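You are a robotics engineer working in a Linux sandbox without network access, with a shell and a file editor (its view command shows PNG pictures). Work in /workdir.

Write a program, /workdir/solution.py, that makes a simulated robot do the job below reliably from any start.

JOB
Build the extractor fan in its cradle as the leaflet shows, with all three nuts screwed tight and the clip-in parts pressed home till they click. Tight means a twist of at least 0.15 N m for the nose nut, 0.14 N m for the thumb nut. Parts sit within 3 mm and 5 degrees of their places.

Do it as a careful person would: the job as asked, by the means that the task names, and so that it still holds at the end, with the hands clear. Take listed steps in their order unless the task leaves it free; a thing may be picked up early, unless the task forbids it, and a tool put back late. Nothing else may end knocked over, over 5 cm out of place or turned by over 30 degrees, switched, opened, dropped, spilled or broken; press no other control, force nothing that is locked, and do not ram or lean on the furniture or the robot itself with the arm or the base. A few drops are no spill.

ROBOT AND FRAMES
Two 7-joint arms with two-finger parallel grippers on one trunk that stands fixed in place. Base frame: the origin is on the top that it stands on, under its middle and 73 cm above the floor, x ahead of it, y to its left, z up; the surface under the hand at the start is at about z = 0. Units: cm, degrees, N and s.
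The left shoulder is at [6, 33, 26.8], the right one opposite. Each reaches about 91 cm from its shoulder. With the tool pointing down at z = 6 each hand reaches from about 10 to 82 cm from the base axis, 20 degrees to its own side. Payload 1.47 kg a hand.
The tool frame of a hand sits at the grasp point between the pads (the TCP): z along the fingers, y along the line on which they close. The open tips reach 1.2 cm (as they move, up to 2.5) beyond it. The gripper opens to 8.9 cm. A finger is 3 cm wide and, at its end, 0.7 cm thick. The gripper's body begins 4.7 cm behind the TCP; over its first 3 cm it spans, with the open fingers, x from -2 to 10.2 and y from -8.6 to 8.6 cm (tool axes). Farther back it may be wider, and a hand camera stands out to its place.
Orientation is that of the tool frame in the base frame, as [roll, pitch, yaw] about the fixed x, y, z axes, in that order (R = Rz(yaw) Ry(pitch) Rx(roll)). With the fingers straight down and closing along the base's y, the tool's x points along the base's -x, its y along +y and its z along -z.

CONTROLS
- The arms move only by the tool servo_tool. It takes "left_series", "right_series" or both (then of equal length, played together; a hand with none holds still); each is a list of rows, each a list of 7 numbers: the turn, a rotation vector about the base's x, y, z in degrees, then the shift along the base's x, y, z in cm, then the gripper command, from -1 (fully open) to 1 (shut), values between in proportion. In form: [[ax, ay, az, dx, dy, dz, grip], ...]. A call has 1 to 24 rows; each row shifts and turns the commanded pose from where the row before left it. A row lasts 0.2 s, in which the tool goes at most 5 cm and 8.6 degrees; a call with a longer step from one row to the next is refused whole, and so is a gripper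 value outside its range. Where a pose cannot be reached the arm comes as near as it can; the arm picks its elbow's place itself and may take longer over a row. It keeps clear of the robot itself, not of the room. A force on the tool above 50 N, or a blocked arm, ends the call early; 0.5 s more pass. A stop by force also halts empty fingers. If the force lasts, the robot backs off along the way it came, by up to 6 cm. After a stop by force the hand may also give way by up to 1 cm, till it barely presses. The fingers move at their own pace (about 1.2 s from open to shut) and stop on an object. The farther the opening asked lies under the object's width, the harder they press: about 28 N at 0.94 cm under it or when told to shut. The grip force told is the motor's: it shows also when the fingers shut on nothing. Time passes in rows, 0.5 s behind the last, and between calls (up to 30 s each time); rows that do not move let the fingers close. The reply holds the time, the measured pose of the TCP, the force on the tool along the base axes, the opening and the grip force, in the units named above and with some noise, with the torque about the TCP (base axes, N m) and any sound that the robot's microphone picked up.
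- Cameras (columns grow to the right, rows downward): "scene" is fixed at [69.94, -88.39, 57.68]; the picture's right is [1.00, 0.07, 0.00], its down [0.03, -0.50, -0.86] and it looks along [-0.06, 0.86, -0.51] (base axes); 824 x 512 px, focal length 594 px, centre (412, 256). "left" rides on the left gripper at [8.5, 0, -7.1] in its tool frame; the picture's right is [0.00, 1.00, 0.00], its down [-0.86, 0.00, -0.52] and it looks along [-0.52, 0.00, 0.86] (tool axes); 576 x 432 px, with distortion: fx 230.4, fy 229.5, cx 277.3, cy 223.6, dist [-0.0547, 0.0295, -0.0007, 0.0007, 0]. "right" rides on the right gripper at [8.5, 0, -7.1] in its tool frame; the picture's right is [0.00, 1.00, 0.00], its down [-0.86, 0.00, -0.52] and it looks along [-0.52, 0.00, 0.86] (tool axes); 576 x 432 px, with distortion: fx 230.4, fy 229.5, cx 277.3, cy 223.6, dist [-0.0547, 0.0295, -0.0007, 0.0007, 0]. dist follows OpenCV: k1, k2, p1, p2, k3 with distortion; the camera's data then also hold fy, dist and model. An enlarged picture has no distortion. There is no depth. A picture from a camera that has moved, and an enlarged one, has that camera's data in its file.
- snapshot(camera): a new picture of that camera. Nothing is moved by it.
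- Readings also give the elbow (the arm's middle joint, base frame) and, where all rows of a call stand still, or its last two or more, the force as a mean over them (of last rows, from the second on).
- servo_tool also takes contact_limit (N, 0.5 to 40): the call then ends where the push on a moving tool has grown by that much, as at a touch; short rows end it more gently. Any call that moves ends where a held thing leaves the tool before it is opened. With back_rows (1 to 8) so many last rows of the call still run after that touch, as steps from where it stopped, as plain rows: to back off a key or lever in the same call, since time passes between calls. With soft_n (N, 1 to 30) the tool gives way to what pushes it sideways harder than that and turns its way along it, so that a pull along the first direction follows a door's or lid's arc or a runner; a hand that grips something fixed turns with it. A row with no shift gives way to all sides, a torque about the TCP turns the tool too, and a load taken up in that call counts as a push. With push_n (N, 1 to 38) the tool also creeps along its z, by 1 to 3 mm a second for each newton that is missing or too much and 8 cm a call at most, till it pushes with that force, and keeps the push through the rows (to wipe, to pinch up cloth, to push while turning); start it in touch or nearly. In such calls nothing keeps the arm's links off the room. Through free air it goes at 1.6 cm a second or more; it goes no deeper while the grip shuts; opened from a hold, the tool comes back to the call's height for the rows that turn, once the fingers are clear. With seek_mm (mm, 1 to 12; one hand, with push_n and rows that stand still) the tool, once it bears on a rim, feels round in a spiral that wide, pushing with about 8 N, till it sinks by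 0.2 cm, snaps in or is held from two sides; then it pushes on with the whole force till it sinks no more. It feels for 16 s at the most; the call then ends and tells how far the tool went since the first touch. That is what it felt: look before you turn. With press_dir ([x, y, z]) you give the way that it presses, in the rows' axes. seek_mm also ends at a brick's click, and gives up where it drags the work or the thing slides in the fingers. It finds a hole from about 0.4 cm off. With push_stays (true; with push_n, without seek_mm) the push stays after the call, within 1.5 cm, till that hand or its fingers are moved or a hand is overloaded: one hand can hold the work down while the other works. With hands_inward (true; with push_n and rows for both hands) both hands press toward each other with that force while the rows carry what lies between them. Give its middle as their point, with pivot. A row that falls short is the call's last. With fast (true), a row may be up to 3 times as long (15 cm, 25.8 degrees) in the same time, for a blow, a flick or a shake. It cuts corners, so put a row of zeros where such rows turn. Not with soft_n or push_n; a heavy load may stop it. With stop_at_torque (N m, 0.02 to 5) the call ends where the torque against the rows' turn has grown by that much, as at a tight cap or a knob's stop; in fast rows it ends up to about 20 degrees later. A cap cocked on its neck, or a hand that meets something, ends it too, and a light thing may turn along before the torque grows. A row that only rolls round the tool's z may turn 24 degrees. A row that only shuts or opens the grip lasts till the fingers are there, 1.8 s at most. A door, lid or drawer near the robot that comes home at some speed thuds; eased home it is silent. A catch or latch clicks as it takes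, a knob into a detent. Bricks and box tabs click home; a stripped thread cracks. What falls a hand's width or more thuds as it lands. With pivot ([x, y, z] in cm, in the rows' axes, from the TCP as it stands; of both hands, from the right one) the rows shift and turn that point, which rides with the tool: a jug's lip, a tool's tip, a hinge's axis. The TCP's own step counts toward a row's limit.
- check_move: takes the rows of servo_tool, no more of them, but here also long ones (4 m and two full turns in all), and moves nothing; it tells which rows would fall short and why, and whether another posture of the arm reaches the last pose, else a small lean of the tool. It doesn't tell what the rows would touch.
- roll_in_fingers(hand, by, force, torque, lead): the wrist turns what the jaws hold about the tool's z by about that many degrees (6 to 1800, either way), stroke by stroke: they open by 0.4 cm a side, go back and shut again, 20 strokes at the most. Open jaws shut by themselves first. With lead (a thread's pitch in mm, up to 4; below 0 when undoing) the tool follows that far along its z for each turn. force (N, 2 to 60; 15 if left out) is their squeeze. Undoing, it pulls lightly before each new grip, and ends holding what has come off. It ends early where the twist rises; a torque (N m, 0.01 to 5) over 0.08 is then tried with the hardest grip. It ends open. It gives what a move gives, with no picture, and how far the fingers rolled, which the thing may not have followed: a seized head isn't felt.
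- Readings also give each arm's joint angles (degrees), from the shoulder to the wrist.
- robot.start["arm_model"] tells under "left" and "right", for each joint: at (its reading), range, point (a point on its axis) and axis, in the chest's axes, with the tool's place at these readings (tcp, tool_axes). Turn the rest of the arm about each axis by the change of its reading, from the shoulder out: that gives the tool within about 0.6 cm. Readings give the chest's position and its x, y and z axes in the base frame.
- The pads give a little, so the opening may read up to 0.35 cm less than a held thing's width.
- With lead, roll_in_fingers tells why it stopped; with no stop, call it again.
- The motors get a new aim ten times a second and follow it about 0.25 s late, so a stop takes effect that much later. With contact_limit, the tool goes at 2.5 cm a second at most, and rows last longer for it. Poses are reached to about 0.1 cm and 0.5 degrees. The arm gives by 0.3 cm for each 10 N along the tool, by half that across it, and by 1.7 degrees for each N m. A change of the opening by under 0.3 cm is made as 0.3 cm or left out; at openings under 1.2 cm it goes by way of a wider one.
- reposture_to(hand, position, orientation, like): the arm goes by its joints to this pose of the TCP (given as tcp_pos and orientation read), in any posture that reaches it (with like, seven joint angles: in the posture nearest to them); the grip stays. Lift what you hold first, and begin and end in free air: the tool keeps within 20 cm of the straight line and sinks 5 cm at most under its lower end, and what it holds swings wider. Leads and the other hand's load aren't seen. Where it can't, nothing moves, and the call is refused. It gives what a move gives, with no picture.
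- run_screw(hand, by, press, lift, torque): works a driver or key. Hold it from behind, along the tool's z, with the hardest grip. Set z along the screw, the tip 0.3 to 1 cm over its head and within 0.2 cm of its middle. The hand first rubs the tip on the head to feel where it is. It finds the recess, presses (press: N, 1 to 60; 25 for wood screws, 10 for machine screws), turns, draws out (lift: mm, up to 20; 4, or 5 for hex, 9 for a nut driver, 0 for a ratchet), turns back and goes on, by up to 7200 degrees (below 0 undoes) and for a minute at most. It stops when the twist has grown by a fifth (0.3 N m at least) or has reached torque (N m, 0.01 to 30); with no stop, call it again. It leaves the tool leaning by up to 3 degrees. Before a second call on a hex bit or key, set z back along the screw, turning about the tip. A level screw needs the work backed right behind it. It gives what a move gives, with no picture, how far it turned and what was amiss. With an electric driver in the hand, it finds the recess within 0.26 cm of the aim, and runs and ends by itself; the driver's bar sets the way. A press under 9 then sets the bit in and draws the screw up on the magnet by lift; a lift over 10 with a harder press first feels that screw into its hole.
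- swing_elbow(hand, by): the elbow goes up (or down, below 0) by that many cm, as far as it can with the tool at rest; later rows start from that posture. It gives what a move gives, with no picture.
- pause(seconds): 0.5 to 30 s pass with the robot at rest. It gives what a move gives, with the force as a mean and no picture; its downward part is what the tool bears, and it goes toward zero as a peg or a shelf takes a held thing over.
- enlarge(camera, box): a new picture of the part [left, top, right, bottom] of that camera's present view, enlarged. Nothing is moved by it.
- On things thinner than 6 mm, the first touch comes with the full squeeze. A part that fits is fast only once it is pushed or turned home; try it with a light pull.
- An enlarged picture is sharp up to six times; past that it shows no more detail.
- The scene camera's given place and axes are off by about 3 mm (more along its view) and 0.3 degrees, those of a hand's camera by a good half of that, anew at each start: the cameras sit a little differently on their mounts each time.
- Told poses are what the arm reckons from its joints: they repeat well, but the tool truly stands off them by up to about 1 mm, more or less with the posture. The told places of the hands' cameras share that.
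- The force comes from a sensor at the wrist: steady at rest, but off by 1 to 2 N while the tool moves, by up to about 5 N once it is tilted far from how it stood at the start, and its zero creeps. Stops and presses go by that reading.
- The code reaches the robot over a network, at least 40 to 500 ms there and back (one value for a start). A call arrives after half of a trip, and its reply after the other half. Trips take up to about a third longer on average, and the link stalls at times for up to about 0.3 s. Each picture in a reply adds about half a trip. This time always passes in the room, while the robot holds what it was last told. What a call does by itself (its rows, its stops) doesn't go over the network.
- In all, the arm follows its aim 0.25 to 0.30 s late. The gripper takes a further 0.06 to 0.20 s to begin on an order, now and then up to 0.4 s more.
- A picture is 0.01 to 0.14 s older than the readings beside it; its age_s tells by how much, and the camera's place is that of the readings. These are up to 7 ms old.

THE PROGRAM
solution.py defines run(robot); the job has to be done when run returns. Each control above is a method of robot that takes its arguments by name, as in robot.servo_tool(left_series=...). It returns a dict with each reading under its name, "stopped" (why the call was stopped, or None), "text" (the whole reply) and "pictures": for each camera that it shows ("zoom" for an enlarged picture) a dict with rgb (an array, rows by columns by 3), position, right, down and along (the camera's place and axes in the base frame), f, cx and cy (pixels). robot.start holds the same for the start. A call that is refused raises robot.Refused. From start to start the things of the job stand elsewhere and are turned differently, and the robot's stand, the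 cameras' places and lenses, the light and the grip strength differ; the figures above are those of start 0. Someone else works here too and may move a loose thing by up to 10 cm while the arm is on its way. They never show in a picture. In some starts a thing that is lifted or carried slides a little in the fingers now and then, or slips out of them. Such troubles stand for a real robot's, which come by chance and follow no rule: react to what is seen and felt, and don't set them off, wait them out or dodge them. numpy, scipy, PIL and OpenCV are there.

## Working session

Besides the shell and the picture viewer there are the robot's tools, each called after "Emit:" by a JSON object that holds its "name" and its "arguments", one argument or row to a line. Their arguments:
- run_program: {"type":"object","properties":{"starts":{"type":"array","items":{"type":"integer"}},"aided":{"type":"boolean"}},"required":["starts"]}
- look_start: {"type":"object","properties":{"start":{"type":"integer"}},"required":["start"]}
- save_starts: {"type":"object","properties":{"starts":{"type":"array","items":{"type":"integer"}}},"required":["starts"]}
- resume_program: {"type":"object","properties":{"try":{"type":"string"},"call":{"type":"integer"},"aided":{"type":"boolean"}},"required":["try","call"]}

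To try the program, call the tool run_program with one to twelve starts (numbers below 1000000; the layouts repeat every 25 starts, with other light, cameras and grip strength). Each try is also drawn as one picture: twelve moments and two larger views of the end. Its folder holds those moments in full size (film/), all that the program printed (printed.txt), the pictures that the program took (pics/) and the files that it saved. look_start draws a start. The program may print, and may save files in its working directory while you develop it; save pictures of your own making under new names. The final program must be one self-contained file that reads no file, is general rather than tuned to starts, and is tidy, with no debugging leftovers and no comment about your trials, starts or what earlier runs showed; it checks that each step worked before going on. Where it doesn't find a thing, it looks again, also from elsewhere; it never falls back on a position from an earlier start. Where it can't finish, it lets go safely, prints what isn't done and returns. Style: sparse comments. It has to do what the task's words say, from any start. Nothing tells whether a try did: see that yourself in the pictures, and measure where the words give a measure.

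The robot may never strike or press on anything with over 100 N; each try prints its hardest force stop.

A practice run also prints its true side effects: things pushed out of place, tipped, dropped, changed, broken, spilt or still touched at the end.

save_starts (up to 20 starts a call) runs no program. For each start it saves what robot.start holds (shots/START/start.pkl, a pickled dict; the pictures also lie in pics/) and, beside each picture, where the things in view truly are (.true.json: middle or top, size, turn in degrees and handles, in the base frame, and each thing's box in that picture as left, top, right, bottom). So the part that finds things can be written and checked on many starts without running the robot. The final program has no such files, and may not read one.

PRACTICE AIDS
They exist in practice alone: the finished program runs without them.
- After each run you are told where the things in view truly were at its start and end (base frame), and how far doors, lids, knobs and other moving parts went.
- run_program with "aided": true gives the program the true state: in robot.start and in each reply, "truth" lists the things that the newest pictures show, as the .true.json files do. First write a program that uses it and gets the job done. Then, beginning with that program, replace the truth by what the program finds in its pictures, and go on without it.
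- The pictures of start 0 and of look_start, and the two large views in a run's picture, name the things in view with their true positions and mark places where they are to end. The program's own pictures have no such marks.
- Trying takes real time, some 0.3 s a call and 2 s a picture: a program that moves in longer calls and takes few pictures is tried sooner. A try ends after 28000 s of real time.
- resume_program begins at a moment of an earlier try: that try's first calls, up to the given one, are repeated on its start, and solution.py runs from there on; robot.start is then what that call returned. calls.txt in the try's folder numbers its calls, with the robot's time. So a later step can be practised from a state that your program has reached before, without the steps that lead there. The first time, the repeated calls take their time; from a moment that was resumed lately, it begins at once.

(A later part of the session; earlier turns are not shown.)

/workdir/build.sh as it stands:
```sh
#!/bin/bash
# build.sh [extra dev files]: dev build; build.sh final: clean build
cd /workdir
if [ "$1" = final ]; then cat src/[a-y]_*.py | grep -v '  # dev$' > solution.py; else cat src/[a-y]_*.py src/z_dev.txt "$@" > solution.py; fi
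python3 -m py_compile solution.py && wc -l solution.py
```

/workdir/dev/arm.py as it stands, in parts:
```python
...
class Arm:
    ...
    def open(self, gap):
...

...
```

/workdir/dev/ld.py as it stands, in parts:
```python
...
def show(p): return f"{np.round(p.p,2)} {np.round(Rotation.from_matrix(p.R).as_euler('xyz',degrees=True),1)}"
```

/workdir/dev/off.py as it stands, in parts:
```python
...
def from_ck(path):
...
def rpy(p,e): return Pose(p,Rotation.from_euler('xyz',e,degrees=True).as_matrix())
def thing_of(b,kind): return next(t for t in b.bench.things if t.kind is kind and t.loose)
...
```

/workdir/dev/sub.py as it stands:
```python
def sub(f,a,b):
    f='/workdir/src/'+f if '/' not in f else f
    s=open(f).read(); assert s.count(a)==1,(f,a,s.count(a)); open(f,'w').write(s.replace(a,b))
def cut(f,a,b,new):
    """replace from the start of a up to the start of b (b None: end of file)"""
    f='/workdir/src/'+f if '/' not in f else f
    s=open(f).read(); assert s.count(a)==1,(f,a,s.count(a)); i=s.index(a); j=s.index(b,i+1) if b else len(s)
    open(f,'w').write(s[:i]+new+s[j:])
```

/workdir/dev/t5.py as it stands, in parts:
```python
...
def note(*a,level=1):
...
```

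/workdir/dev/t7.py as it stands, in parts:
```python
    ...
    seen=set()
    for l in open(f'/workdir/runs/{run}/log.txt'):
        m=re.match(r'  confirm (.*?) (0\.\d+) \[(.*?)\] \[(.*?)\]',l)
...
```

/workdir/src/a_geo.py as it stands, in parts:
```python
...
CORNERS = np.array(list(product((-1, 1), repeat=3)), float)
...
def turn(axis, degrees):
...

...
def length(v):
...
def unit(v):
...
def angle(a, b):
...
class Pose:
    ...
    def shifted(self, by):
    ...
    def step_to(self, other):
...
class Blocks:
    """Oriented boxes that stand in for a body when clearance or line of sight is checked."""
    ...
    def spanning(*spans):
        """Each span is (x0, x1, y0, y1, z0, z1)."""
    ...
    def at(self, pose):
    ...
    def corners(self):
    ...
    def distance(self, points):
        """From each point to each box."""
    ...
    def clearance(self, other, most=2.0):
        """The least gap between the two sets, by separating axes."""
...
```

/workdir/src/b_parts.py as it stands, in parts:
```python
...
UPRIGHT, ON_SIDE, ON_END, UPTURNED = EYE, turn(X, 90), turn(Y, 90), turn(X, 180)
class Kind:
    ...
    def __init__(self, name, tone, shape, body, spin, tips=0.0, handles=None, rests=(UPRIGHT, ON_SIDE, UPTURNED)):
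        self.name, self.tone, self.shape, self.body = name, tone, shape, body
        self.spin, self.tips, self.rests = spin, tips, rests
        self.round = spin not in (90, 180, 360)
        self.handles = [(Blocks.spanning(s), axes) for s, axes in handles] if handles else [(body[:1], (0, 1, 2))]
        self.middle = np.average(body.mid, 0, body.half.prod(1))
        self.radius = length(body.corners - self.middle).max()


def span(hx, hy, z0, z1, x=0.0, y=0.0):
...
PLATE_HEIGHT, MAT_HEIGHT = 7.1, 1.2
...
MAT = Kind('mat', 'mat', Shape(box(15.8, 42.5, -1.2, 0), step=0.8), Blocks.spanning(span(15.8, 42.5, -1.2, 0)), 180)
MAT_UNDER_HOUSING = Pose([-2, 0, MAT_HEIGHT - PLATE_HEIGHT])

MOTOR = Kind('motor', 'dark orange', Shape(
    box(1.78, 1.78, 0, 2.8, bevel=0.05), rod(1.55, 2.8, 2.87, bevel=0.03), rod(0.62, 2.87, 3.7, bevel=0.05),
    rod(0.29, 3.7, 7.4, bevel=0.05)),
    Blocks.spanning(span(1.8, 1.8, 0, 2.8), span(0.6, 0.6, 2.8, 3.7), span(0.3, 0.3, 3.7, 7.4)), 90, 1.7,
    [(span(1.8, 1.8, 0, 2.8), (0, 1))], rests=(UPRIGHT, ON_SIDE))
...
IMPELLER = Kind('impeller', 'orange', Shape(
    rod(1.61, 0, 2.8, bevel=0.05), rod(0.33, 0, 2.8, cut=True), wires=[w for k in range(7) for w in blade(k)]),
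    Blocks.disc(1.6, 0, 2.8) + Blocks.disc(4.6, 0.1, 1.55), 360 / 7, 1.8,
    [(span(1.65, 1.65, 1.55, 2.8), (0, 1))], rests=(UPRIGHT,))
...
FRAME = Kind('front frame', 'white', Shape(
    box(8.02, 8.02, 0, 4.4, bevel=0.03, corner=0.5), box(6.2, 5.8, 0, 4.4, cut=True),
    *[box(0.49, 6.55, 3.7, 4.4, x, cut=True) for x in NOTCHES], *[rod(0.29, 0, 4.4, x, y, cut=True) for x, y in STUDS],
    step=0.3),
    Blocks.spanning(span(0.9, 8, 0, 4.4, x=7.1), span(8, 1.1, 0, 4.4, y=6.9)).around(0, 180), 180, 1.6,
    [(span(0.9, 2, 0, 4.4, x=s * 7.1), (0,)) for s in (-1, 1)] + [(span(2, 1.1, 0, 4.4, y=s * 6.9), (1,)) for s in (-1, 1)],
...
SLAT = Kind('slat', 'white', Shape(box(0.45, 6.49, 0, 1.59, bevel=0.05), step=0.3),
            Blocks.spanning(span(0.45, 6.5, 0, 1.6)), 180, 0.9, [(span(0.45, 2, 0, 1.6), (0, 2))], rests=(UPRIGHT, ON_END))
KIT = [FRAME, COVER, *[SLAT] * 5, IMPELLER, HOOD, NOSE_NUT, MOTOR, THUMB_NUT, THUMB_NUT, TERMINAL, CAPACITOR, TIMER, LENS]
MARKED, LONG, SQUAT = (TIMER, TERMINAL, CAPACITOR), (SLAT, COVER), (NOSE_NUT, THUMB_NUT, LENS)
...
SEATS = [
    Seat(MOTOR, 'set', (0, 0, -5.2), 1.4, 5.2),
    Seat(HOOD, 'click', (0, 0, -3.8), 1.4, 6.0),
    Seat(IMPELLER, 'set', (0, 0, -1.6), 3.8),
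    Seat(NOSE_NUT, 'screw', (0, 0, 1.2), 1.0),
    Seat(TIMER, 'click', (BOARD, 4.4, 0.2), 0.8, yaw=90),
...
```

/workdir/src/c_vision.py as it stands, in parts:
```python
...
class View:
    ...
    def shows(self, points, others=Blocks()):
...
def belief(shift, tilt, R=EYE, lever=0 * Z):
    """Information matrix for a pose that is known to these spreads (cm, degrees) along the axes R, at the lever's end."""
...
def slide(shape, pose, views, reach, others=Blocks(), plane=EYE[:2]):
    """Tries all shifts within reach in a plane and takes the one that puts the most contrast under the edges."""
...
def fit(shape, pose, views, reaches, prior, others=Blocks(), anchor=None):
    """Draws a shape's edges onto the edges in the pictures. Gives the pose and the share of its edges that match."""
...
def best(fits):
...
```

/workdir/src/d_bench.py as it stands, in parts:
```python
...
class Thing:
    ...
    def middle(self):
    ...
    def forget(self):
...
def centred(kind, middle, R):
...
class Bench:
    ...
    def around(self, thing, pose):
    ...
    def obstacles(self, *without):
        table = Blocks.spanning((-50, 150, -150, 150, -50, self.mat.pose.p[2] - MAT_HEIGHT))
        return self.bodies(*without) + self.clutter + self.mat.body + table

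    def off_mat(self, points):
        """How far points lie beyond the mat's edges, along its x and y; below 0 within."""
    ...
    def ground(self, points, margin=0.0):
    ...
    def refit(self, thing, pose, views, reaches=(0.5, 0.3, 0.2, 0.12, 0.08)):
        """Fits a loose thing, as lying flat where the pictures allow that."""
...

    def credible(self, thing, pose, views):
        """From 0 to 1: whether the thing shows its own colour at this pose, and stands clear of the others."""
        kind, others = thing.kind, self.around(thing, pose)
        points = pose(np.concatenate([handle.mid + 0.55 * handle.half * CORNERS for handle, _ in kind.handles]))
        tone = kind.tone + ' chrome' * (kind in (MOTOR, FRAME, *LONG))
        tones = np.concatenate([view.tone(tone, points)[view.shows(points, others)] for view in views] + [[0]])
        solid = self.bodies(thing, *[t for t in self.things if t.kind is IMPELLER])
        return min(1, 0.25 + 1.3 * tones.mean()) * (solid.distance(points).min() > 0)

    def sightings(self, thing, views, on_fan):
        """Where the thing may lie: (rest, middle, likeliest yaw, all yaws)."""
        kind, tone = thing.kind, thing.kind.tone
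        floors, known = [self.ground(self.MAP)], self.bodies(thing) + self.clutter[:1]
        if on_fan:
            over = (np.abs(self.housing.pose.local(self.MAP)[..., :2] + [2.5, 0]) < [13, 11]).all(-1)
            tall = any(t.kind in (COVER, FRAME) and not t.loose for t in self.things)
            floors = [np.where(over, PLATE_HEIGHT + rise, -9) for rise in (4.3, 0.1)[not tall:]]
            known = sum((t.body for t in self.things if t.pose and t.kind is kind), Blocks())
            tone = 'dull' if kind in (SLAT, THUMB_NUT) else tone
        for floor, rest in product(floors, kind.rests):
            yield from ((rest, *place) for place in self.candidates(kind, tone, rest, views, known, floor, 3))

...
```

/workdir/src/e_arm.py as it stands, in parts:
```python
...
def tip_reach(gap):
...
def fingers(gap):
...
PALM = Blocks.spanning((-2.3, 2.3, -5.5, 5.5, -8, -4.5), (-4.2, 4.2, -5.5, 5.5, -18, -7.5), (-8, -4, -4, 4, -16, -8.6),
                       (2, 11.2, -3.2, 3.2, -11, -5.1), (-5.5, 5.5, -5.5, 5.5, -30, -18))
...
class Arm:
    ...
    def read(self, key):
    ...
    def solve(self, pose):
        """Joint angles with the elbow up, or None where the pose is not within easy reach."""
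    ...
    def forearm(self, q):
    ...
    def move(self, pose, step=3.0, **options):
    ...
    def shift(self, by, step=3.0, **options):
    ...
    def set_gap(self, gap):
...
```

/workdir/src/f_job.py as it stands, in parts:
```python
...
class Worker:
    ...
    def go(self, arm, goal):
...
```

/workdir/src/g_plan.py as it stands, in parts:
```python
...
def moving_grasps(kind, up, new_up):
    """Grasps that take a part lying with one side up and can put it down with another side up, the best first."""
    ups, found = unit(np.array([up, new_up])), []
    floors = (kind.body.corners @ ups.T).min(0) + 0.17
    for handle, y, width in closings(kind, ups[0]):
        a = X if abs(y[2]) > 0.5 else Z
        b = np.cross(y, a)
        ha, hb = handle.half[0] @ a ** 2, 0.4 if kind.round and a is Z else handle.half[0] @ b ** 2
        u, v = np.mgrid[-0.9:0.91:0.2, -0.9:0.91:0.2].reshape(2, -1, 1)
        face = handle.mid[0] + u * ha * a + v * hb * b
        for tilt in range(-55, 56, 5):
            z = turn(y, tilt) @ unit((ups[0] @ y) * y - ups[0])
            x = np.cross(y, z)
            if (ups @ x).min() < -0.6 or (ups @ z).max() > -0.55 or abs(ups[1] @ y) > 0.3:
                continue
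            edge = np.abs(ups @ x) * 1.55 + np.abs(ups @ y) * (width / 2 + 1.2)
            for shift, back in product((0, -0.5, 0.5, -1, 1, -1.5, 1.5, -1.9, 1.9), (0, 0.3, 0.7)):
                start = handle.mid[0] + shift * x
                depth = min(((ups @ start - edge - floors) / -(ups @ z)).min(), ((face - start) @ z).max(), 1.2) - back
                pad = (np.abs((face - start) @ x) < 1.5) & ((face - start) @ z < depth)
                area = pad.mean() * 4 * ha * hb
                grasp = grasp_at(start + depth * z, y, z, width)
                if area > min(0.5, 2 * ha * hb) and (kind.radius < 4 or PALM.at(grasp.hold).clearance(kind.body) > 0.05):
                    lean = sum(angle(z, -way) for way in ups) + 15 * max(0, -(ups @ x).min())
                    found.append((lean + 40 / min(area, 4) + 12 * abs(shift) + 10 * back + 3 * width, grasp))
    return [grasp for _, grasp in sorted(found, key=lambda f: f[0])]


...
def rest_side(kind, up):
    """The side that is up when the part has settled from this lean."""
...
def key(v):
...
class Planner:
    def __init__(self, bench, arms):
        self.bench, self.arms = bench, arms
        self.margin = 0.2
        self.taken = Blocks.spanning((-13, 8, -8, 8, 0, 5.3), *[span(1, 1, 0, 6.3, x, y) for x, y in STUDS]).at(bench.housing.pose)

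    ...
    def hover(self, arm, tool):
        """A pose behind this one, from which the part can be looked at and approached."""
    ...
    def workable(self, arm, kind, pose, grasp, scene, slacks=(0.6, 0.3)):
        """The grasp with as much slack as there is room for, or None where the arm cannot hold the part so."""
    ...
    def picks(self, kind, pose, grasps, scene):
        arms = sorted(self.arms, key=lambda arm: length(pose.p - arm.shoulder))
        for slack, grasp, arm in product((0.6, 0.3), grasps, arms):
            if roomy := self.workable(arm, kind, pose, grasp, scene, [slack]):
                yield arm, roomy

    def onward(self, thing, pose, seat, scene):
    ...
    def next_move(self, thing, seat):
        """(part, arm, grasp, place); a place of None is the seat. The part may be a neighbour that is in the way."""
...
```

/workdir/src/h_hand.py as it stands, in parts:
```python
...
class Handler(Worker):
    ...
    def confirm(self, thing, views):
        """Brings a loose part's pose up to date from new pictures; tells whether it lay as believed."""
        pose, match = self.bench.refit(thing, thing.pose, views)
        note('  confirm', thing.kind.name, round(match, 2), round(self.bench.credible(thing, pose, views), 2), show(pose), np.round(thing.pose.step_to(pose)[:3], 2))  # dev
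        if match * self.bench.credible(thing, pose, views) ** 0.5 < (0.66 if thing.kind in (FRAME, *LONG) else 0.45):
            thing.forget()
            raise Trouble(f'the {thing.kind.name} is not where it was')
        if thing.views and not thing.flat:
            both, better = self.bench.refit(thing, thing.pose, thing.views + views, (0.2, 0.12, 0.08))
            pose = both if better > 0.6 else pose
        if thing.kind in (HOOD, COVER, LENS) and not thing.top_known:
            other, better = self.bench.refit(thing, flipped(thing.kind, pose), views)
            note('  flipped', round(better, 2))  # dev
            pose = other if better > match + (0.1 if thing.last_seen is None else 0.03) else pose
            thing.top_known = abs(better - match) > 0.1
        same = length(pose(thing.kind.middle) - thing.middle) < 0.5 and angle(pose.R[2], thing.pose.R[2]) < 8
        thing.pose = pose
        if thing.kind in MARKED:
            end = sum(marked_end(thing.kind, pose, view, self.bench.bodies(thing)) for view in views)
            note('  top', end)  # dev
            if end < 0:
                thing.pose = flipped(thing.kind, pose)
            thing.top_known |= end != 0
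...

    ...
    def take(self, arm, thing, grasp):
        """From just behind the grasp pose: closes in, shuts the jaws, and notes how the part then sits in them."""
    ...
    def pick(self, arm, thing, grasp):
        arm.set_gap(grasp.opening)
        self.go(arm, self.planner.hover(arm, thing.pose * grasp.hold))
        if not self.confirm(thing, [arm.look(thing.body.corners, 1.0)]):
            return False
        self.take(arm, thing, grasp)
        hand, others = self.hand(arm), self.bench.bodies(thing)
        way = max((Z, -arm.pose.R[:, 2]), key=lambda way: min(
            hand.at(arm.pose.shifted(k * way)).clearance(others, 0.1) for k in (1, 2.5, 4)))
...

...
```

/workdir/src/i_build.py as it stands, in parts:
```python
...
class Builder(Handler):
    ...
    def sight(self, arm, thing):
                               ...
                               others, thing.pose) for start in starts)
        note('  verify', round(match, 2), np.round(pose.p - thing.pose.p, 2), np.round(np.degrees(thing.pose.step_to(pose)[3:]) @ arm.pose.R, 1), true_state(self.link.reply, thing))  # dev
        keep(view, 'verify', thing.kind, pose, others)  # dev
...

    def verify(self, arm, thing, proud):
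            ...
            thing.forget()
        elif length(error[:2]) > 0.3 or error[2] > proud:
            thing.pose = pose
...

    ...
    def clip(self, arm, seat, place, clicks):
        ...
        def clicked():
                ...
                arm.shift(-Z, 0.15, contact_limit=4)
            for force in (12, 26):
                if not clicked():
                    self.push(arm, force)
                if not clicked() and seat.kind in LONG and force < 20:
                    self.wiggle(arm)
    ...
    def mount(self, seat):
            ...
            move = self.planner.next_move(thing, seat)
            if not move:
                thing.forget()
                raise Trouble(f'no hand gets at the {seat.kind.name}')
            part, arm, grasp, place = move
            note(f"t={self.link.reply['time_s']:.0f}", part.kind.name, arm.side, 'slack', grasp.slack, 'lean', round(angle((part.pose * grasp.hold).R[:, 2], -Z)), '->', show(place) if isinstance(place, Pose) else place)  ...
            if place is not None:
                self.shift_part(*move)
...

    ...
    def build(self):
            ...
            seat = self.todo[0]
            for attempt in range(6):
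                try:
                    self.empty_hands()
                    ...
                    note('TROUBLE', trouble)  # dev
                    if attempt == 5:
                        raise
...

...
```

```bash
cd /workdir && for f in runs/024*/log.txt runs/031*/log.txt runs/032*/log.txt runs/041*/log.txt; do awk -v f=$f '/  took/{took=$0} /left the tool/{print f, took, "|", $2, $5,$6; n=0; want=1} want && /^found|confirm|verify/{print "      ", substr($0,1,110); if(++n>=1) want=0}' $f; done | sed 's/runs\///; s/\/log.txt//'
```

```text
024_start29   took wiring cover right 4.64 4.7 | servo_tool row 4
       found wiring cover 0.58 [26.73 10.64  0.07] [ 0.7 -3.3 28.5]
024_start32   took hood left 4.39 4.4 | servo_tool row 4
         verify 0.92 [ 0.05 -0.02  0.02] [ 0.3 -0.5  0.4]
031_start14   took hood right 4.39 4.4 | servo_tool row 4
         verify 0.92 [-0.   -0.03  0.08] [ 0.3 -0.6 -0.3]
031_start14   took timer module right 1.2 1.2 | reposture_to hand): the
       found timer module 0.69 [ 44.22 -21.77   0.91] [54.8  1.  -0.2]
031_start18   took slat left 0.92 0.9 | reposture_to hand): the
       found slat 0.94 [53.75 15.86  1.18] [ 0.  -0.  66.5]
031_start20   took slat left 0.92 0.9 | servo_tool row 4
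       found slat 0.93 [53.51 21.5   1.21] [ -0.   0. 106.]
031_start22   took motor left 3.6 3.6 | reposture_to hand): the
       found motor 0.87 [64.33  7.34  1.14] [ 0.   0.  14.2]
031_start23   took hood right 4.41 4.4 | servo_tool row 3
         verify 0.91 [ 0.02 -0.03  0.09] [ 0.3 -0.4 -1.2]
032_start18   took nose nut left 2.8 2.74 | servo_tool row 3
       found nose nut  0.75 [48.99  9.25  1.2 ] [-0.  -0.   0.8]
032_start18   took terminal block right 3.0 3.0 | servo_tool row 1
       found terminal block  0.84 [ 52.63 -46.23   2.  ] [ 90.  -0. 150.]
032_start19   took terminal block right 2.2 2.2 | servo_tool row 1
       found terminal block  0.87 [ 41.4  -44.28   1.99] [90.  -0.   4.9]
032_start22   took motor left 3.6 3.6 | servo_tool row 4
       found motor  0.85 [70.63 21.63  0.66] [ 0.1 25.3 12.8]
032_start22   took thumb nut left 2.08 2.04 | reposture_to hand): the
       found thumb nut  0.72 [54.91  4.74  1.2 ] [ 0.  -0.   0.6]
041_start14   took terminal block right 1.61 1.6 | reposture_to hand): the
       found terminal block  0.76 [ 61.19 -45.69   1.24] [ -0.    0.  125.8]
041_start14   took front frame right 1.79 1.8 | servo_tool row 4
       found front frame  0.94 [ 47.59 -29.53   1.24] [-0.   0.  -0.4]
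041_start19   took hood left 4.4 4.4 | servo_tool row 1
         verify 0.93 [0.04 0.   0.01] [-0.3  0.4 -0.4] TRUE [55.3, -7.5, 4.3] yaw -90.0 tilt 0
041_start19   took thumb nut right 2.09 2.04 | servo_tool row 5
       found thumb nut  0.65 [50.69 14.35  1.17] [-0. -0.  0.]
041_start19   took slat left 1.61 1.6 | servo_tool row 4
       found slat  0.85 [51.33 28.22  1.16] [-0.   0.  12.2]
041_start19   took slat right 0.92 0.9 | servo_tool row 1
         confirm slat 0.94 1 [48.33 11.63  2.78] [-180.    -0.     0.2] [-0.02  0.12 -0.65]
041_start19   took slat left 0.92 0.9 | reposture_to hand): the
       found slat  0.88 [49.99  1.65  1.87] [-179.4   56.8  -89. ]
```

```bash
cd /workdir && python3 - <<'EOF'
exec(open('/workdir/dev/sub.py').read())
# --- parts
sub('b_parts.py', """        self.middle = np.average(body.mid, 0, body.half.prod(1))
""", """        self.core = np.concatenate([handle.mid + 0.55 * handle.half * CORNERS for handle, _ in self.handles])
        self.middle = np.average(body.mid, 0, body.half.prod(1))
""")
sub('b_parts.py', """            Blocks.spanning(span(0.45, 6.5, 0, 1.6)), 180, 0.9, [(span(0.45, 2, 0, 1.6), (0, 2))], rests=(UPRIGHT, ON_END))""",
"""            Blocks.spanning(span(0.45, 6.5, 0, 1.6)), 180, 0.9, [(span(0.45, 2, 0, 1.6, y=y), (0, 2)) for y in (0, -4.5, 4.5)],
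            rests=(UPRIGHT, ON_END))""")
sub('b_parts.py', """MAT_UNDER_HOUSING = Pose([-2, 0, MAT_HEIGHT - PLATE_HEIGHT])
""", """MAT_UNDER_HOUSING = Pose([-2, 0, MAT_HEIGHT - PLATE_HEIGHT])
ARM_BASES = Blocks.spanning(span(9, 9, 0, 38, 6, 33), span(9, 9, 0, 38, 6, -33))
""")
# --- bench
sub('d_bench.py', "return self.bodies(*without) + self.clutter + self.mat.body + table", "return self.bodies(*without) + self.clutter + self.mat.body + table + ARM_BASES")
cut('d_bench.py', "    def credible(self", "    def sightings", '''    def credible(self, thing, pose, views):
        """From 0 to 1: whether the thing shows its own colour at this pose, and stands clear of the others."""
        kind, others, points = thing.kind, self.around(thing, pose), pose(thing.kind.core)
        tone = kind.tone + ' chrome' * (kind in (MOTOR, FRAME, *LONG))
        tones = np.concatenate([view.tone(tone, points)[view.shows(points, others)] for view in views] + [[0]])
        solid = self.bodies(thing, *[t for t in self.things if t.kind is IMPELLER])
        like_cloth = tone == 'yellow' and self.clutter.distance(points).min(initial=9) < 1.5
        return min(1, 0.25 + 1.3 * tones.mean()) * (kind in MARKED or solid.distance(points).min() > 0) * (1 - 0.25 * like_cloth)

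''')
# --- planner
sub('g_plan.py', "found.append((lean + 40 / min(area, 4) + 12 * abs(shift) + 10 * back + 3 * width, grasp))",
 "off_middle = 12 * abs(shift) + 10 * abs(handle.mid[0, 1]) * (kind is SLAT)\n                    found.append((lean + 40 / min(area, 4) + off_middle + 10 * back + 3 * width, grasp))")
sub('g_plan.py', "        self.margin = 0.2\n", "        self.margin, self.failed = 0.2, []\n")
sub('g_plan.py', """        for slack, grasp, arm in product((0.6, 0.3), grasps, arms):
            if roomy := self.workable(arm, kind, pose, grasp, scene, [slack]):
""", """        for slack, grasp, arm in product((0.6, 0.3), grasps, arms):
            if (roomy := self.workable(arm, kind, pose, grasp, scene, [slack])) and \\
                    all(length((pose * grasp.hold).step_to(tool)) > 0.45 for tool in self.failed):
""")
open('/workdir/src/g_plan.py','a').write('''
    def pushers(self, thing, way, far):
        """Arms, and poses from which their shut fingers can push the part that far along the way."""
        scene, body = self.scene(thing), thing.body
        floor = max(body.corners[:, 2].min(), self.bench.ground(thing.middle, 6))
        leans = [EYE] + [turn(turn(Z, yaw) @ X, lean) for lean in (12, 25) for yaw in range(0, 360, 45)]
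        for lean, across, sign in product(leans, (0, 0.6, -0.6, 1.2, -1.2), (1, -1)):
            tool = Pose(thing.middle + across * np.cross(way, Z), lean @ np.c_[sign * np.cross(Z, way), sign * way, -Z])
            tool = tool.shifted((floor + 0.25 - fingers(0).at(tool).corners[:, 2].min()) * Z - (thing.kind.radius + 2.5) * way)
            while (room := fingers(0).at(tool).clearance(body)) > 0.6 and (thing.middle - tool.p) @ way > 0:
                tool = tool.shifted((room - 0.5) * way)
            path = [tool.shifted(k * way) for k in np.linspace(0, far + 0.5, 5)] + [tool.shifted(-4 * tool.R[:, 2])]
            if room <= 0.6 and all(fingers(0).at(p).clearance(scene) > 0.05 and PALM.at(p).clearance(scene + body) > 0.5 for p in path):
                yield from ((arm, tool) for arm in self.arms if all(arm.solve(p) is not None for p in path)
                            and arm.forearm(arm.solve(tool)).clearance(scene) > 1)

    def shove(self, thing):
        """(arm, tool, shift) that pushes a part out to where the jaws get round it."""
        scene, bodies = self.scene(thing), self.bench.bodies(thing) + self.bench.clutter
        axis = unit(thing.pose.R[:, 1 if abs(thing.pose.R[2, 1]) < 0.7 else 0] * [1, 1, 0])
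        up = thing.pose.R[2]
        grasps = moving_grasps(thing.kind, key(up), key(rest_side(thing.kind, up)))[::7]
        for far, yaw in product((4, 7, 10, 13), (90, 270, 0, 180, 20, 340, 160, 200, 45, 135, 225, 315)):
            way = turn(Z, yaw) @ axis
            end, now = thing.pose.shifted(far * way), min(thing.body.clearance(bodies), 0)
            if self.bench.off_mat(end(thing.kind.middle)).max() < 0 and \\
                    all(thing.body.at(Pose(k * way)).clearance(bodies) > now - 0.3 for k in range(1, far + 1)):
                for arm, tool in islice(self.pushers(thing, way, far), 1):
                    if any(self.picks(thing.kind, end.shifted(-way), grasps, scene)):
                        return arm, tool, (far + 0.5) * way
        return None
''')
# --- handler
sub('h_hand.py', """        pose, match = self.bench.refit(thing, thing.pose, views)
        note('  confirm'""", """        if not any(view.shows(thing.pose(thing.kind.core), self.bench.bodies(thing)).any() for view in views):
            note('  hidden')  # dev
            return True
        pose, match = self.bench.refit(thing, thing.pose, views)
        note('  confirm'""")
sub('h_hand.py', """        arm.set_gap(grasp.opening)
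        self.go(arm, self.planner.hover(arm, thing.pose * grasp.hold))
""", """        # A grasp that comes to nothing is not tried again.
        self.planner.failed.append(thing.pose * grasp.hold)
        arm.set_gap(grasp.opening)
        self.go(arm, self.planner.hover(arm, thing.pose * grasp.hold))
""")
sub('h_hand.py', """        self.take(arm, thing, grasp)
        hand, others""", """        self.take(arm, thing, grasp)
        self.planner.failed = []
        hand, others""")
open('/workdir/src/h_hand.py','a').write('''
    def shove(self, thing, arm, tool, shift):
        back = -4 * tool.R[:, 2]
        arm.set_gap(0)
        self.go(arm, tool.shifted(back))
        if arm.move(tool, 0.5, contact_limit=5):
            arm.shift(shift, 0.5, contact_limit=8)
            note('  shoved', np.round(arm.pose.p - tool.p, 1), 'of', np.round(shift, 1))  # dev
            thing.pose = thing.pose.shifted(arm.pose.p - tool.p)
            arm.shift(-0.5 * unit(shift))
        arm.shift(back, contact_limit=8)
''')
# --- builder
sub('i_build.py', """            if not move:
                thing.forget()
""", """            if not move:
                if push := self.planner.shove(thing):
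                    self.shove(thing, *push)
                self.planner.failed = []
                thing.forget()
""")
sub('i_build.py', """        note('  verify',""", """        if match < 0.7 and thing.kind.radius < 4:
            starts = [Pose(thing.pose.p + 0.4 * Z, turn(turn(Z, yaw) @ X, lean) @ thing.pose.R)
                      for yaw, lean in product(range(0, 360, 45), (15, 30))]
            other, better = best(fit(thing.kind.shape, slide(thing.kind.shape, start, [view], 0.4, others), [view],
                                     (0.3, 0.2, 0.12, 0.08), belief([0.2, 0.2, 0.15], [10, 10, 3]), others) for start in starts)
            note('  leaning', round(match, 2), round(better, 2), show(other))  # dev
            pose, match = (other, better) if better > match + 0.2 else (pose, match)
        note('  verify',""")
sub('i_build.py', "elif length(error[:2]) > 0.3 or error[2] > proud:", "elif length(error[:2]) > 0.3 or error[2] > proud or pose.tilt > 12:")
sub('i_build.py', "            for force in (12, 26):\n", "            for force in (12, 20 if seat.kind in MARKED else 26):\n")
sub('i_build.py', "if not clicked() and seat.kind in LONG and force < 20:", "if not clicked() and seat.kind in LONG and force == 12:")
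sub('i_build.py', "            for attempt in range(6):\n", "            for attempt in range(10):\n")
sub('i_build.py', "if attempt == 5:", "if attempt == 9:")
EOF
./build.sh; cat > dev/t12.py <<'EOF'
exec(open('/workdir/dev/off.py').read())
import time
b=from_ck('041_start19/ck16.pkl'); seat=SEATS[16]
t=thing_of(b,SLAT)
cases=[rpy([49.94,1.86,1.64],[179.9,90,-89.6])]+[centred(SLAT,np.array([x,y,2.0]),turn(Z,a)) for x,y,a in ((53,2.3,90),(53,4,90),(58,6,85),(52,-17.5,90),(55,-19,95),(65.5,-7,0),(40.5,-7,0),(53,5,65))]
for pose in cases:
    t.pose=pose; t0=time.time(); print('case',t.middle.round(1),show(pose))
    for k in range(6):
        m=b.planner.next_move(t,seat)
        if not m:
            s=b.planner.shove(t)
            if not s: print('   STUCK'); break
            print('   shove',s[0].side,show(s[1]),s[2].round(1)); t.pose=t.pose.shifted(s[2]-0.5*unit(s[2])); continue
        part,arm,g,place=m
        tool=part.pose*g.hold
        print(f"   {part.kind.name} {arm.side} sl{g.slack} lean{angle(tool.R[:,2],-Z):.0f} at{g.hold.p.round(1)} -> {place and show(place)}")
        if place is None: break
        part.pose=place
    print('   ',round(time.time()-t0,1),'s')
EOF
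python3 dev/t12.py 2>&1 | grep -v -i "gimbal\|def show"
```

```text
1945 solution.py
case [49.9  2.7  1.6] [49.94  1.86  1.64] [-90.5  90.    0. ]
   STUCK
    10.4 s
case [53.   2.3  2. ] [53.   2.3  1.2] [ 0.  0. 90.]
   STUCK
    16.6 s
case [53.  4.  2.] [53.   4.   1.2] [ 0.  0. 90.]
   shove left [61.3   4.6   4.11] [-171.5    8.5   90.6] [-7.5  0.   0. ]
   slat left sl0.6 lean30 at[0.  6.4 3.1] -> [48.35 11.51  1.19] [ 0.  0. 30.]
   slat left sl0.6 lean0 at[0.  0.  3.3] -> None
    12.6 s
case [58.  6.  2.] [58.   6.   1.2] [ 0.  0. 85.]
   shove left [56.65  4.36  3.95] [155.1  -2.1  -4.5] [0.4 4.5 0. ]
   slat right sl0.6 lean0 at[0.  0.  3.3] -> None
    6.9 s
case [ 52.  -17.5   2. ] [ 52.  -17.5   1.2] [ 0.  0. 90.]
   STUCK
    14.9 s
case [ 55. -19.   2.] [ 55.  -19.    1.2] [ 0.  0. 95.]
   shove right [ 63.16 -19.49   4.29] [-177.7   24.9  -84.5] [-7.5 -0.7  0. ]
   slat left sl0.6 lean25 at[0.  6.2 3.3] -> [ 48.44 -26.49   1.19] [ 0.  0. 95.]
   slat right sl0.6 lean0 at[0.  0.  3.3] -> None
    10.6 s
case [65.5 -7.   2. ] [65.5 -7.   1.2] [0. 0. 0.]
   STUCK
    9.7 s
case [40.5 -7.   2. ] [40.5 -7.   1.2] [0. 0. 0.]
   STUCK
    12.0 s
case [53.  5.  2.] [53.   5.   1.2] [ 0.  0. 65.]
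   slat right sl0.6 lean15 at[0.  5.1 2.9] -> [48.35 11.51  1.19] [ 0.  0. 65.]
   slat right sl0.6 lean0 at[0.  0.  3.3] -> None
    0.4 s
```

```bash
cd /workdir && cat > /tmp/a.py <<'EOF'
exec(open('/workdir/dev/off.py').read())
b=from_ck('041_start19/ck16.pkl'); seat=SEATS[16]; self=b.planner; self.margin=0.05
thing=thing_of(b,SLAT)
for pose in [rpy([49.94,1.86,1.64],[179.9,90,-89.6])]+[centred(SLAT,np.array([x,y,2.0]),turn(Z,a)) for x,y,a in ((53,2.3,90),(65.5,-7,0),(40.5,-7,0))]:
    thing.pose=pose; print('case',thing.middle)
    scene, bodies = self.scene(thing), self.bench.bodies(thing) + self.bench.clutter
    axis = unit(thing.pose.R[:, 1] * [1, 1, 0]); up = thing.pose.R[2]
    grasps = moving_grasps(thing.kind, key(up), key(rest_side(thing.kind, up)))
    for far, yaw in product((7, 10, 13), (0, 180, 20, 340, 160, 200)):
        way = turn(Z, yaw) @ axis
        end, now = thing.pose.shifted(far * way), min(thing.body.clearance(bodies), 0)
        free=all(thing.body.at(Pose(k * way)).clearance(bodies) > now - 0.3 for k in range(1, far + 1))
        if free: print('  ',far,way.round(1),'mat',self.bench.off_mat(end(thing.kind.middle)).max() < 0,'pusher',any(self.pushers(thing,way,far)),'pick',any(self.picks(thing.kind, end.shifted(-way), grasps[::7], scene)),len(grasps))
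EOF
python3 /tmp/a.py 2>&1 | grep -v -i "gimbal\|def show"
```

```text
case [49.93  2.66  1.64]
   7 [-1. -0.  0.] mat True pusher False pick False 852
   7 [1. 0. 0.] mat True pusher False pick False 852
   7 [-0.9  0.3  0. ] mat True pusher False pick True 852
   7 [0.9 0.4 0. ] mat True pusher False pick False 852
   10 [-1. -0.  0.] mat True pusher False pick False 852
   10 [1. 0. 0.] mat True pusher False pick False 852
   10 [-0.9  0.3  0. ] mat True pusher False pick True 852
   10 [0.9 0.4 0. ] mat True pusher False pick False 852
   13 [1. 0. 0.] mat True pusher False pick True 852
   13 [-0.9  0.3  0. ] mat True pusher False pick True 852
   13 [0.9 0.4 0. ] mat True pusher False pick True 852
case [53.   2.3  2. ]
   7 [-1.  0.  0.] mat True pusher False pick False 2448
   7 [ 1. -0.  0.] mat True pusher False pick False 2448
   7 [-0.9  0.3  0. ] mat True pusher False pick True 2448
   7 [0.9 0.3 0. ] mat True pusher False pick False 2448
   10 [-1.  0.  0.] mat True pusher False pick True 2448
   10 [ 1. -0.  0.] mat True pusher False pick False 2448
   10 [-0.9  0.3  0. ] mat True pusher False pick True 2448
   10 [0.9 0.3 0. ] mat True pusher False pick True 2448
   13 [-1.  0.  0.] mat True pusher False pick True 2448
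   13 [ 1. -0.  0.] mat True pusher False pick True 2448
   13 [-0.9  0.3  0. ] mat True pusher False pick True 2448
   13 [0.9 0.3 0. ] mat True pusher False pick True 2448
case [65.5 -7.   2. ]
   7 [0. 1. 0.] mat True pusher False pick True 2448
   7 [-0. -1.  0.] mat True pusher False pick True 2448
   7 [0.3 0.9 0. ] mat True pusher False pick True 2448
   7 [ 0.3 -0.9  0. ] mat True pusher False pick True 2448
   10 [0. 1. 0.] mat True pusher False pick True 2448
   10 [-0. -1.  0.] mat True pusher False pick True 2448
   10 [0.3 0.9 0. ] mat True pusher False pick True 2448
   10 [ 0.3 -0.9  0. ] mat True pusher False pick True 2448
   13 [0. 1. 0.] mat True pusher False pick True 2448
   13 [-0. -1.  0.] mat True pusher False pick True 2448
   13 [0.3 0.9 0. ] mat False pusher False pick True 2448
   13 [ 0.3 -0.9  0. ] mat False pusher False pick True 2448
case [40.5 -7.   2. ]
   7 [0. 1. 0.] mat True pusher False pick True 2448
   7 [-0. -1.  0.] mat True pusher False pick True 2448
   7 [-0.3  0.9  0. ] mat True pusher False pick True 2448
   7 [-0.3 -0.9  0. ] mat True pusher False pick True 2448
   10 [0. 1. 0.] mat True pusher False pick True 2448
   10 [-0. -1.  0.] mat True pusher False pick True 2448
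   10 [-0.3  0.9  0. ] mat False pusher False pick True 2448
   10 [-0.3 -0.9  0. ] mat False pusher False pick True 2448
   13 [0. 1. 0.] mat True pusher False pick True 2448
   13 [-0. -1.  0.] mat True pusher False pick True 2448
   13 [-0.3  0.9  0. ] mat False pusher False pick True 2448
   13 [-0.3 -0.9  0. ] mat False pusher False pick True 2448
```

```bash
cd /workdir && python3 - <<'EOF'
exec(open('/workdir/dev/sub.py').read())
cut('g_plan.py', "    def pushers(self", None, '''    def pushers(self, thing, way, far):
        """Arms, and poses from which their shut fingers can push the part that far along the way."""
        scene, body, jaws = self.scene(thing), thing.body, fingers(0)
        floor = max(body.corners[:, 2].min(), self.bench.ground(thing.middle, 6))
        level = np.c_[np.cross(Z, way), way, -Z]
        leans = [EYE] + [turn(turn(Z, yaw) @ way, lean) for lean in (7, 15, 25, 35) for yaw in range(0, 360, 90)]
        for lean, across, spin in product(leans, (0, 0.5, -0.5, 1, -1), range(0, 360, 90)):
            tool = Pose(R=lean @ level @ turn(Z, spin))
            tips = thing.middle + across * level[:, 0] - (thing.kind.radius + 2.5) * way
            tool.p = np.r_[(tips - tool([0, 0, tip_reach(0)]))[:2], floor + 0.25 - jaws.at(tool).corners[:, 2].min()]
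            while (room := jaws.at(tool).clearance(body)) > 0.6 and (thing.middle - tool.p) @ way > 0:
                tool = tool.shifted((room - 0.5) * way)
            path = [tool.shifted(k * way) for k in np.linspace(0, far + 0.5, 5)] + [tool.shifted(-4 * tool.R[:, 2])]
            if jaws.at(tool.shifted(1.3 * way)).clearance(body) < -0.4 and \\
                    all(jaws.at(p).clearance(scene) > 0.05 and PALM.at(p).clearance(scene + body) > 0.5 for p in path):
                yield from ((arm, tool) for arm in self.arms if all(arm.solve(p) is not None for p in path)
                            and arm.forearm(arm.solve(tool)).clearance(scene) > 1)

    def shove(self, thing):
        """(arm, tool, shift) that pushes a part out to where the jaws get round it."""
        scene, bodies, up = self.scene(thing), self.bench.bodies(thing) + self.bench.clutter, thing.pose.R[2]
        along = unit(thing.pose.R[:, 1 if abs(up[1]) < 0.7 else 0] * [1, 1, 0])
        grasps = moving_grasps(thing.kind, key(up), key(rest_side(thing.kind, up)))
        room = min(thing.body.clearance(bodies), 0) - 0.3
        for far, yaw in product((4, 7, 10, 13), (90, 270, 0, 180, 20, 340, 160, 200, 45, 135, 225, 315)):
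            way = turn(Z, yaw) @ along
            if self.bench.off_mat(thing.middle + far * way).max() < 0 and \\
                    all(thing.body.at(Pose(k * way)).clearance(bodies) > room for k in range(1, far + 1)) and \\
                    any(self.picks(thing.kind, thing.pose.shifted((far - 1) * way), grasps[::len(grasps) // 100 + 1], scene)):
                for arm, tool in self.pushers(thing, way, far):
                    return arm, tool, (far + 0.5) * way
        return None
''')
EOF
./build.sh; python3 dev/t12.py 2>&1 | grep -v -i "gimbal\|def show"
```

```text
1947 solution.py
case [49.9  2.7  1.6] [49.94  1.86  1.64] [-90.5  90.    0. ]
   shove left [41.37  3.96  3.77] [145.    0.    0.5] [13.5  0.1  0. ]
   slat left sl0.6 lean5 at[-2.3 -5.2  0.8] -> [48.36 10.71  1.64] [-90.5  90.    0. ]
   slat left sl0.6 lean35 at[-2.6  1.8  0.8] -> [48.76 10.82  7.68] [  90.    -0.  -149.5]
   slat left sl0.6 lean35 at[0.  2.  2.8] -> [48.35 11.51  1.19] [  0.    0.  -29.5]
   slat left sl0.6 lean0 at[0.  0.  3.3] -> None
    7.0 s
case [53.   2.3  2. ] [53.   2.3  1.2] [ 0.  0. 90.]
   shove left [44.45  3.67  3.78] [145.   0.  -0.] [13.5 -0.   0. ]
   slat left sl0.6 lean5 at[ 0.  -0.7  3.4] -> [48.35 11.51  1.19] [ 0.  0. 90.]
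   slat right sl0.6 lean0 at[0.  0.  3.3] -> None
    12.5 s
case [53.  4.  2.] [53.   4.   1.2] [ 0.  0. 90.]
   shove left [44.45  5.01  3.89] [155.   0.   0.] [10.5 -0.   0. ]
   slat left sl0.6 lean0 at[ 0.  -5.5  2.6] -> [48.35 11.51  1.19] [ 0.  0. 90.]
   slat right sl0.6 lean0 at[0.  0.  3.3] -> None
    10.6 s
case [58.  6.  2.] [58.   6.   1.2] [ 0.  0. 85.]
   shove left [57.84  4.15  3.78] [145.   0.  -5.] [0.4 4.5 0. ]
   slat right sl0.6 lean0 at[0.  0.  3.3] -> None
    6.4 s
case [ 52.  -17.5   2. ] [ 52.  -17.5   1.2] [ 0.  0. 90.]
   shove right [ 60.55 -18.87   3.78] [145.   0. 180.] [-13.5   0.    0. ]
   slat left sl0.6 lean0 at[0.  0.  3.3] -> None
    10.3 s
case [ 55. -19.   2.] [ 55.  -19.    1.2] [ 0.  0. 95.]
   shove right [ 63.61 -19.26   3.89] [-155.    0.    5.] [-7.5 -0.7  0. ]
   slat left sl0.6 lean25 at[0.  6.2 3.3] -> [ 48.44 -26.49   1.19] [ 0.  0. 95.]
   slat right sl0.6 lean0 at[0.  0.  3.3] -> None
    8.1 s
case [65.5 -7.   2. ] [65.5 -7.   1.2] [0. 0. 0.]
   STUCK
    8.7 s
case [40.5 -7.   2. ] [40.5 -7.   1.2] [0. 0. 0.]
   STUCK
    11.7 s
case [53.  5.  2.] [53.   5.   1.2] [ 0.  0. 65.]
   slat right sl0.6 lean15 at[0.  5.1 2.9] -> [48.35 11.51  1.19] [ 0.  0. 65.]
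   slat right sl0.6 lean0 at[0.  0.  3.3] -> None
    0.4 s
```

```bash
cd /workdir && ls && wc -l src/* && cat dev/cfg.json && cat build.sh && ls -d runs/* 2>/dev/null | tail -5; ls dev
```

```text
__pycache__
build.sh
dev
pics
runs
shots
show_truth.py
solution.py
src
start0
   218 src/a_geo.py
   130 src/b_parts.py
   186 src/c_vision.py
   225 src/d_bench.py
   223 src/e_arm.py
   123 src/f_job.py
   261 src/g_plan.py
   208 src/h_hand.py
   311 src/i_build.py
    62 src/z_dev.txt
  1947 total
{}
#!/bin/bash
# build.sh [extra dev files]: dev build; build.sh final: clean build
cd /workdir
if [ "$1" = final ]; then cat src/[a-y]_*.py | grep -v '  # dev$' > solution.py; else cat src/[a-y]_*.py src/z_dev.txt "$@" > solution.py; fi
python3 -m py_compile solution.py && wc -l solution.py
runs/040_start14
runs/041_start13
runs/041_start14
runs/041_start19
runs/041_start22
arm.py
base0.py
cal.pkl
cfg.json
dims1.pkl
dims1.py
dims2.py
dims3.py
dims4.py
e1.py
e10.py
e11.py
e12.py
e13.py
e14.py
e15.py
e2.py
e3.py
e4.py
e5.py
e6.py
e7.py
e8.py
e9.py
fitdim.py
geo.py
kin.py
ld.py
lg.py
mont.py
off.py
ph.py
poses0.pkl
poses1.pkl
poses10.pkl
poses11.pkl
poses2.pkl
poses3.pkl
poses4.pkl
poses5.pkl
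poses6.pkl
poses7.pkl
poses8.pkl
poses9.pkl
st.py
sub.py
sv_024_start27.pkl
sv_031_start13.pkl
sv_031_start14.pkl
sv_031_start15.pkl
sv_031_start16.pkl
sv_031_start17.pkl
sv_031_start18.pkl
sv_031_start19.pkl
sv_031_start20.pkl
sv_031_start21.pkl
sv_031_start22.pkl
sv_031_start23.pkl
sv_031_start24.pkl
t1.py
t10.py
t11.py
t12.py
t2.py
t3.py
t4.py
t5.py
t6.py
t7.py
t8.py
t9.py
tools.py
v0.py
v1.py
v2.py
v3.py
vw.py
vw2.py
x1.txt
x2.txt
```

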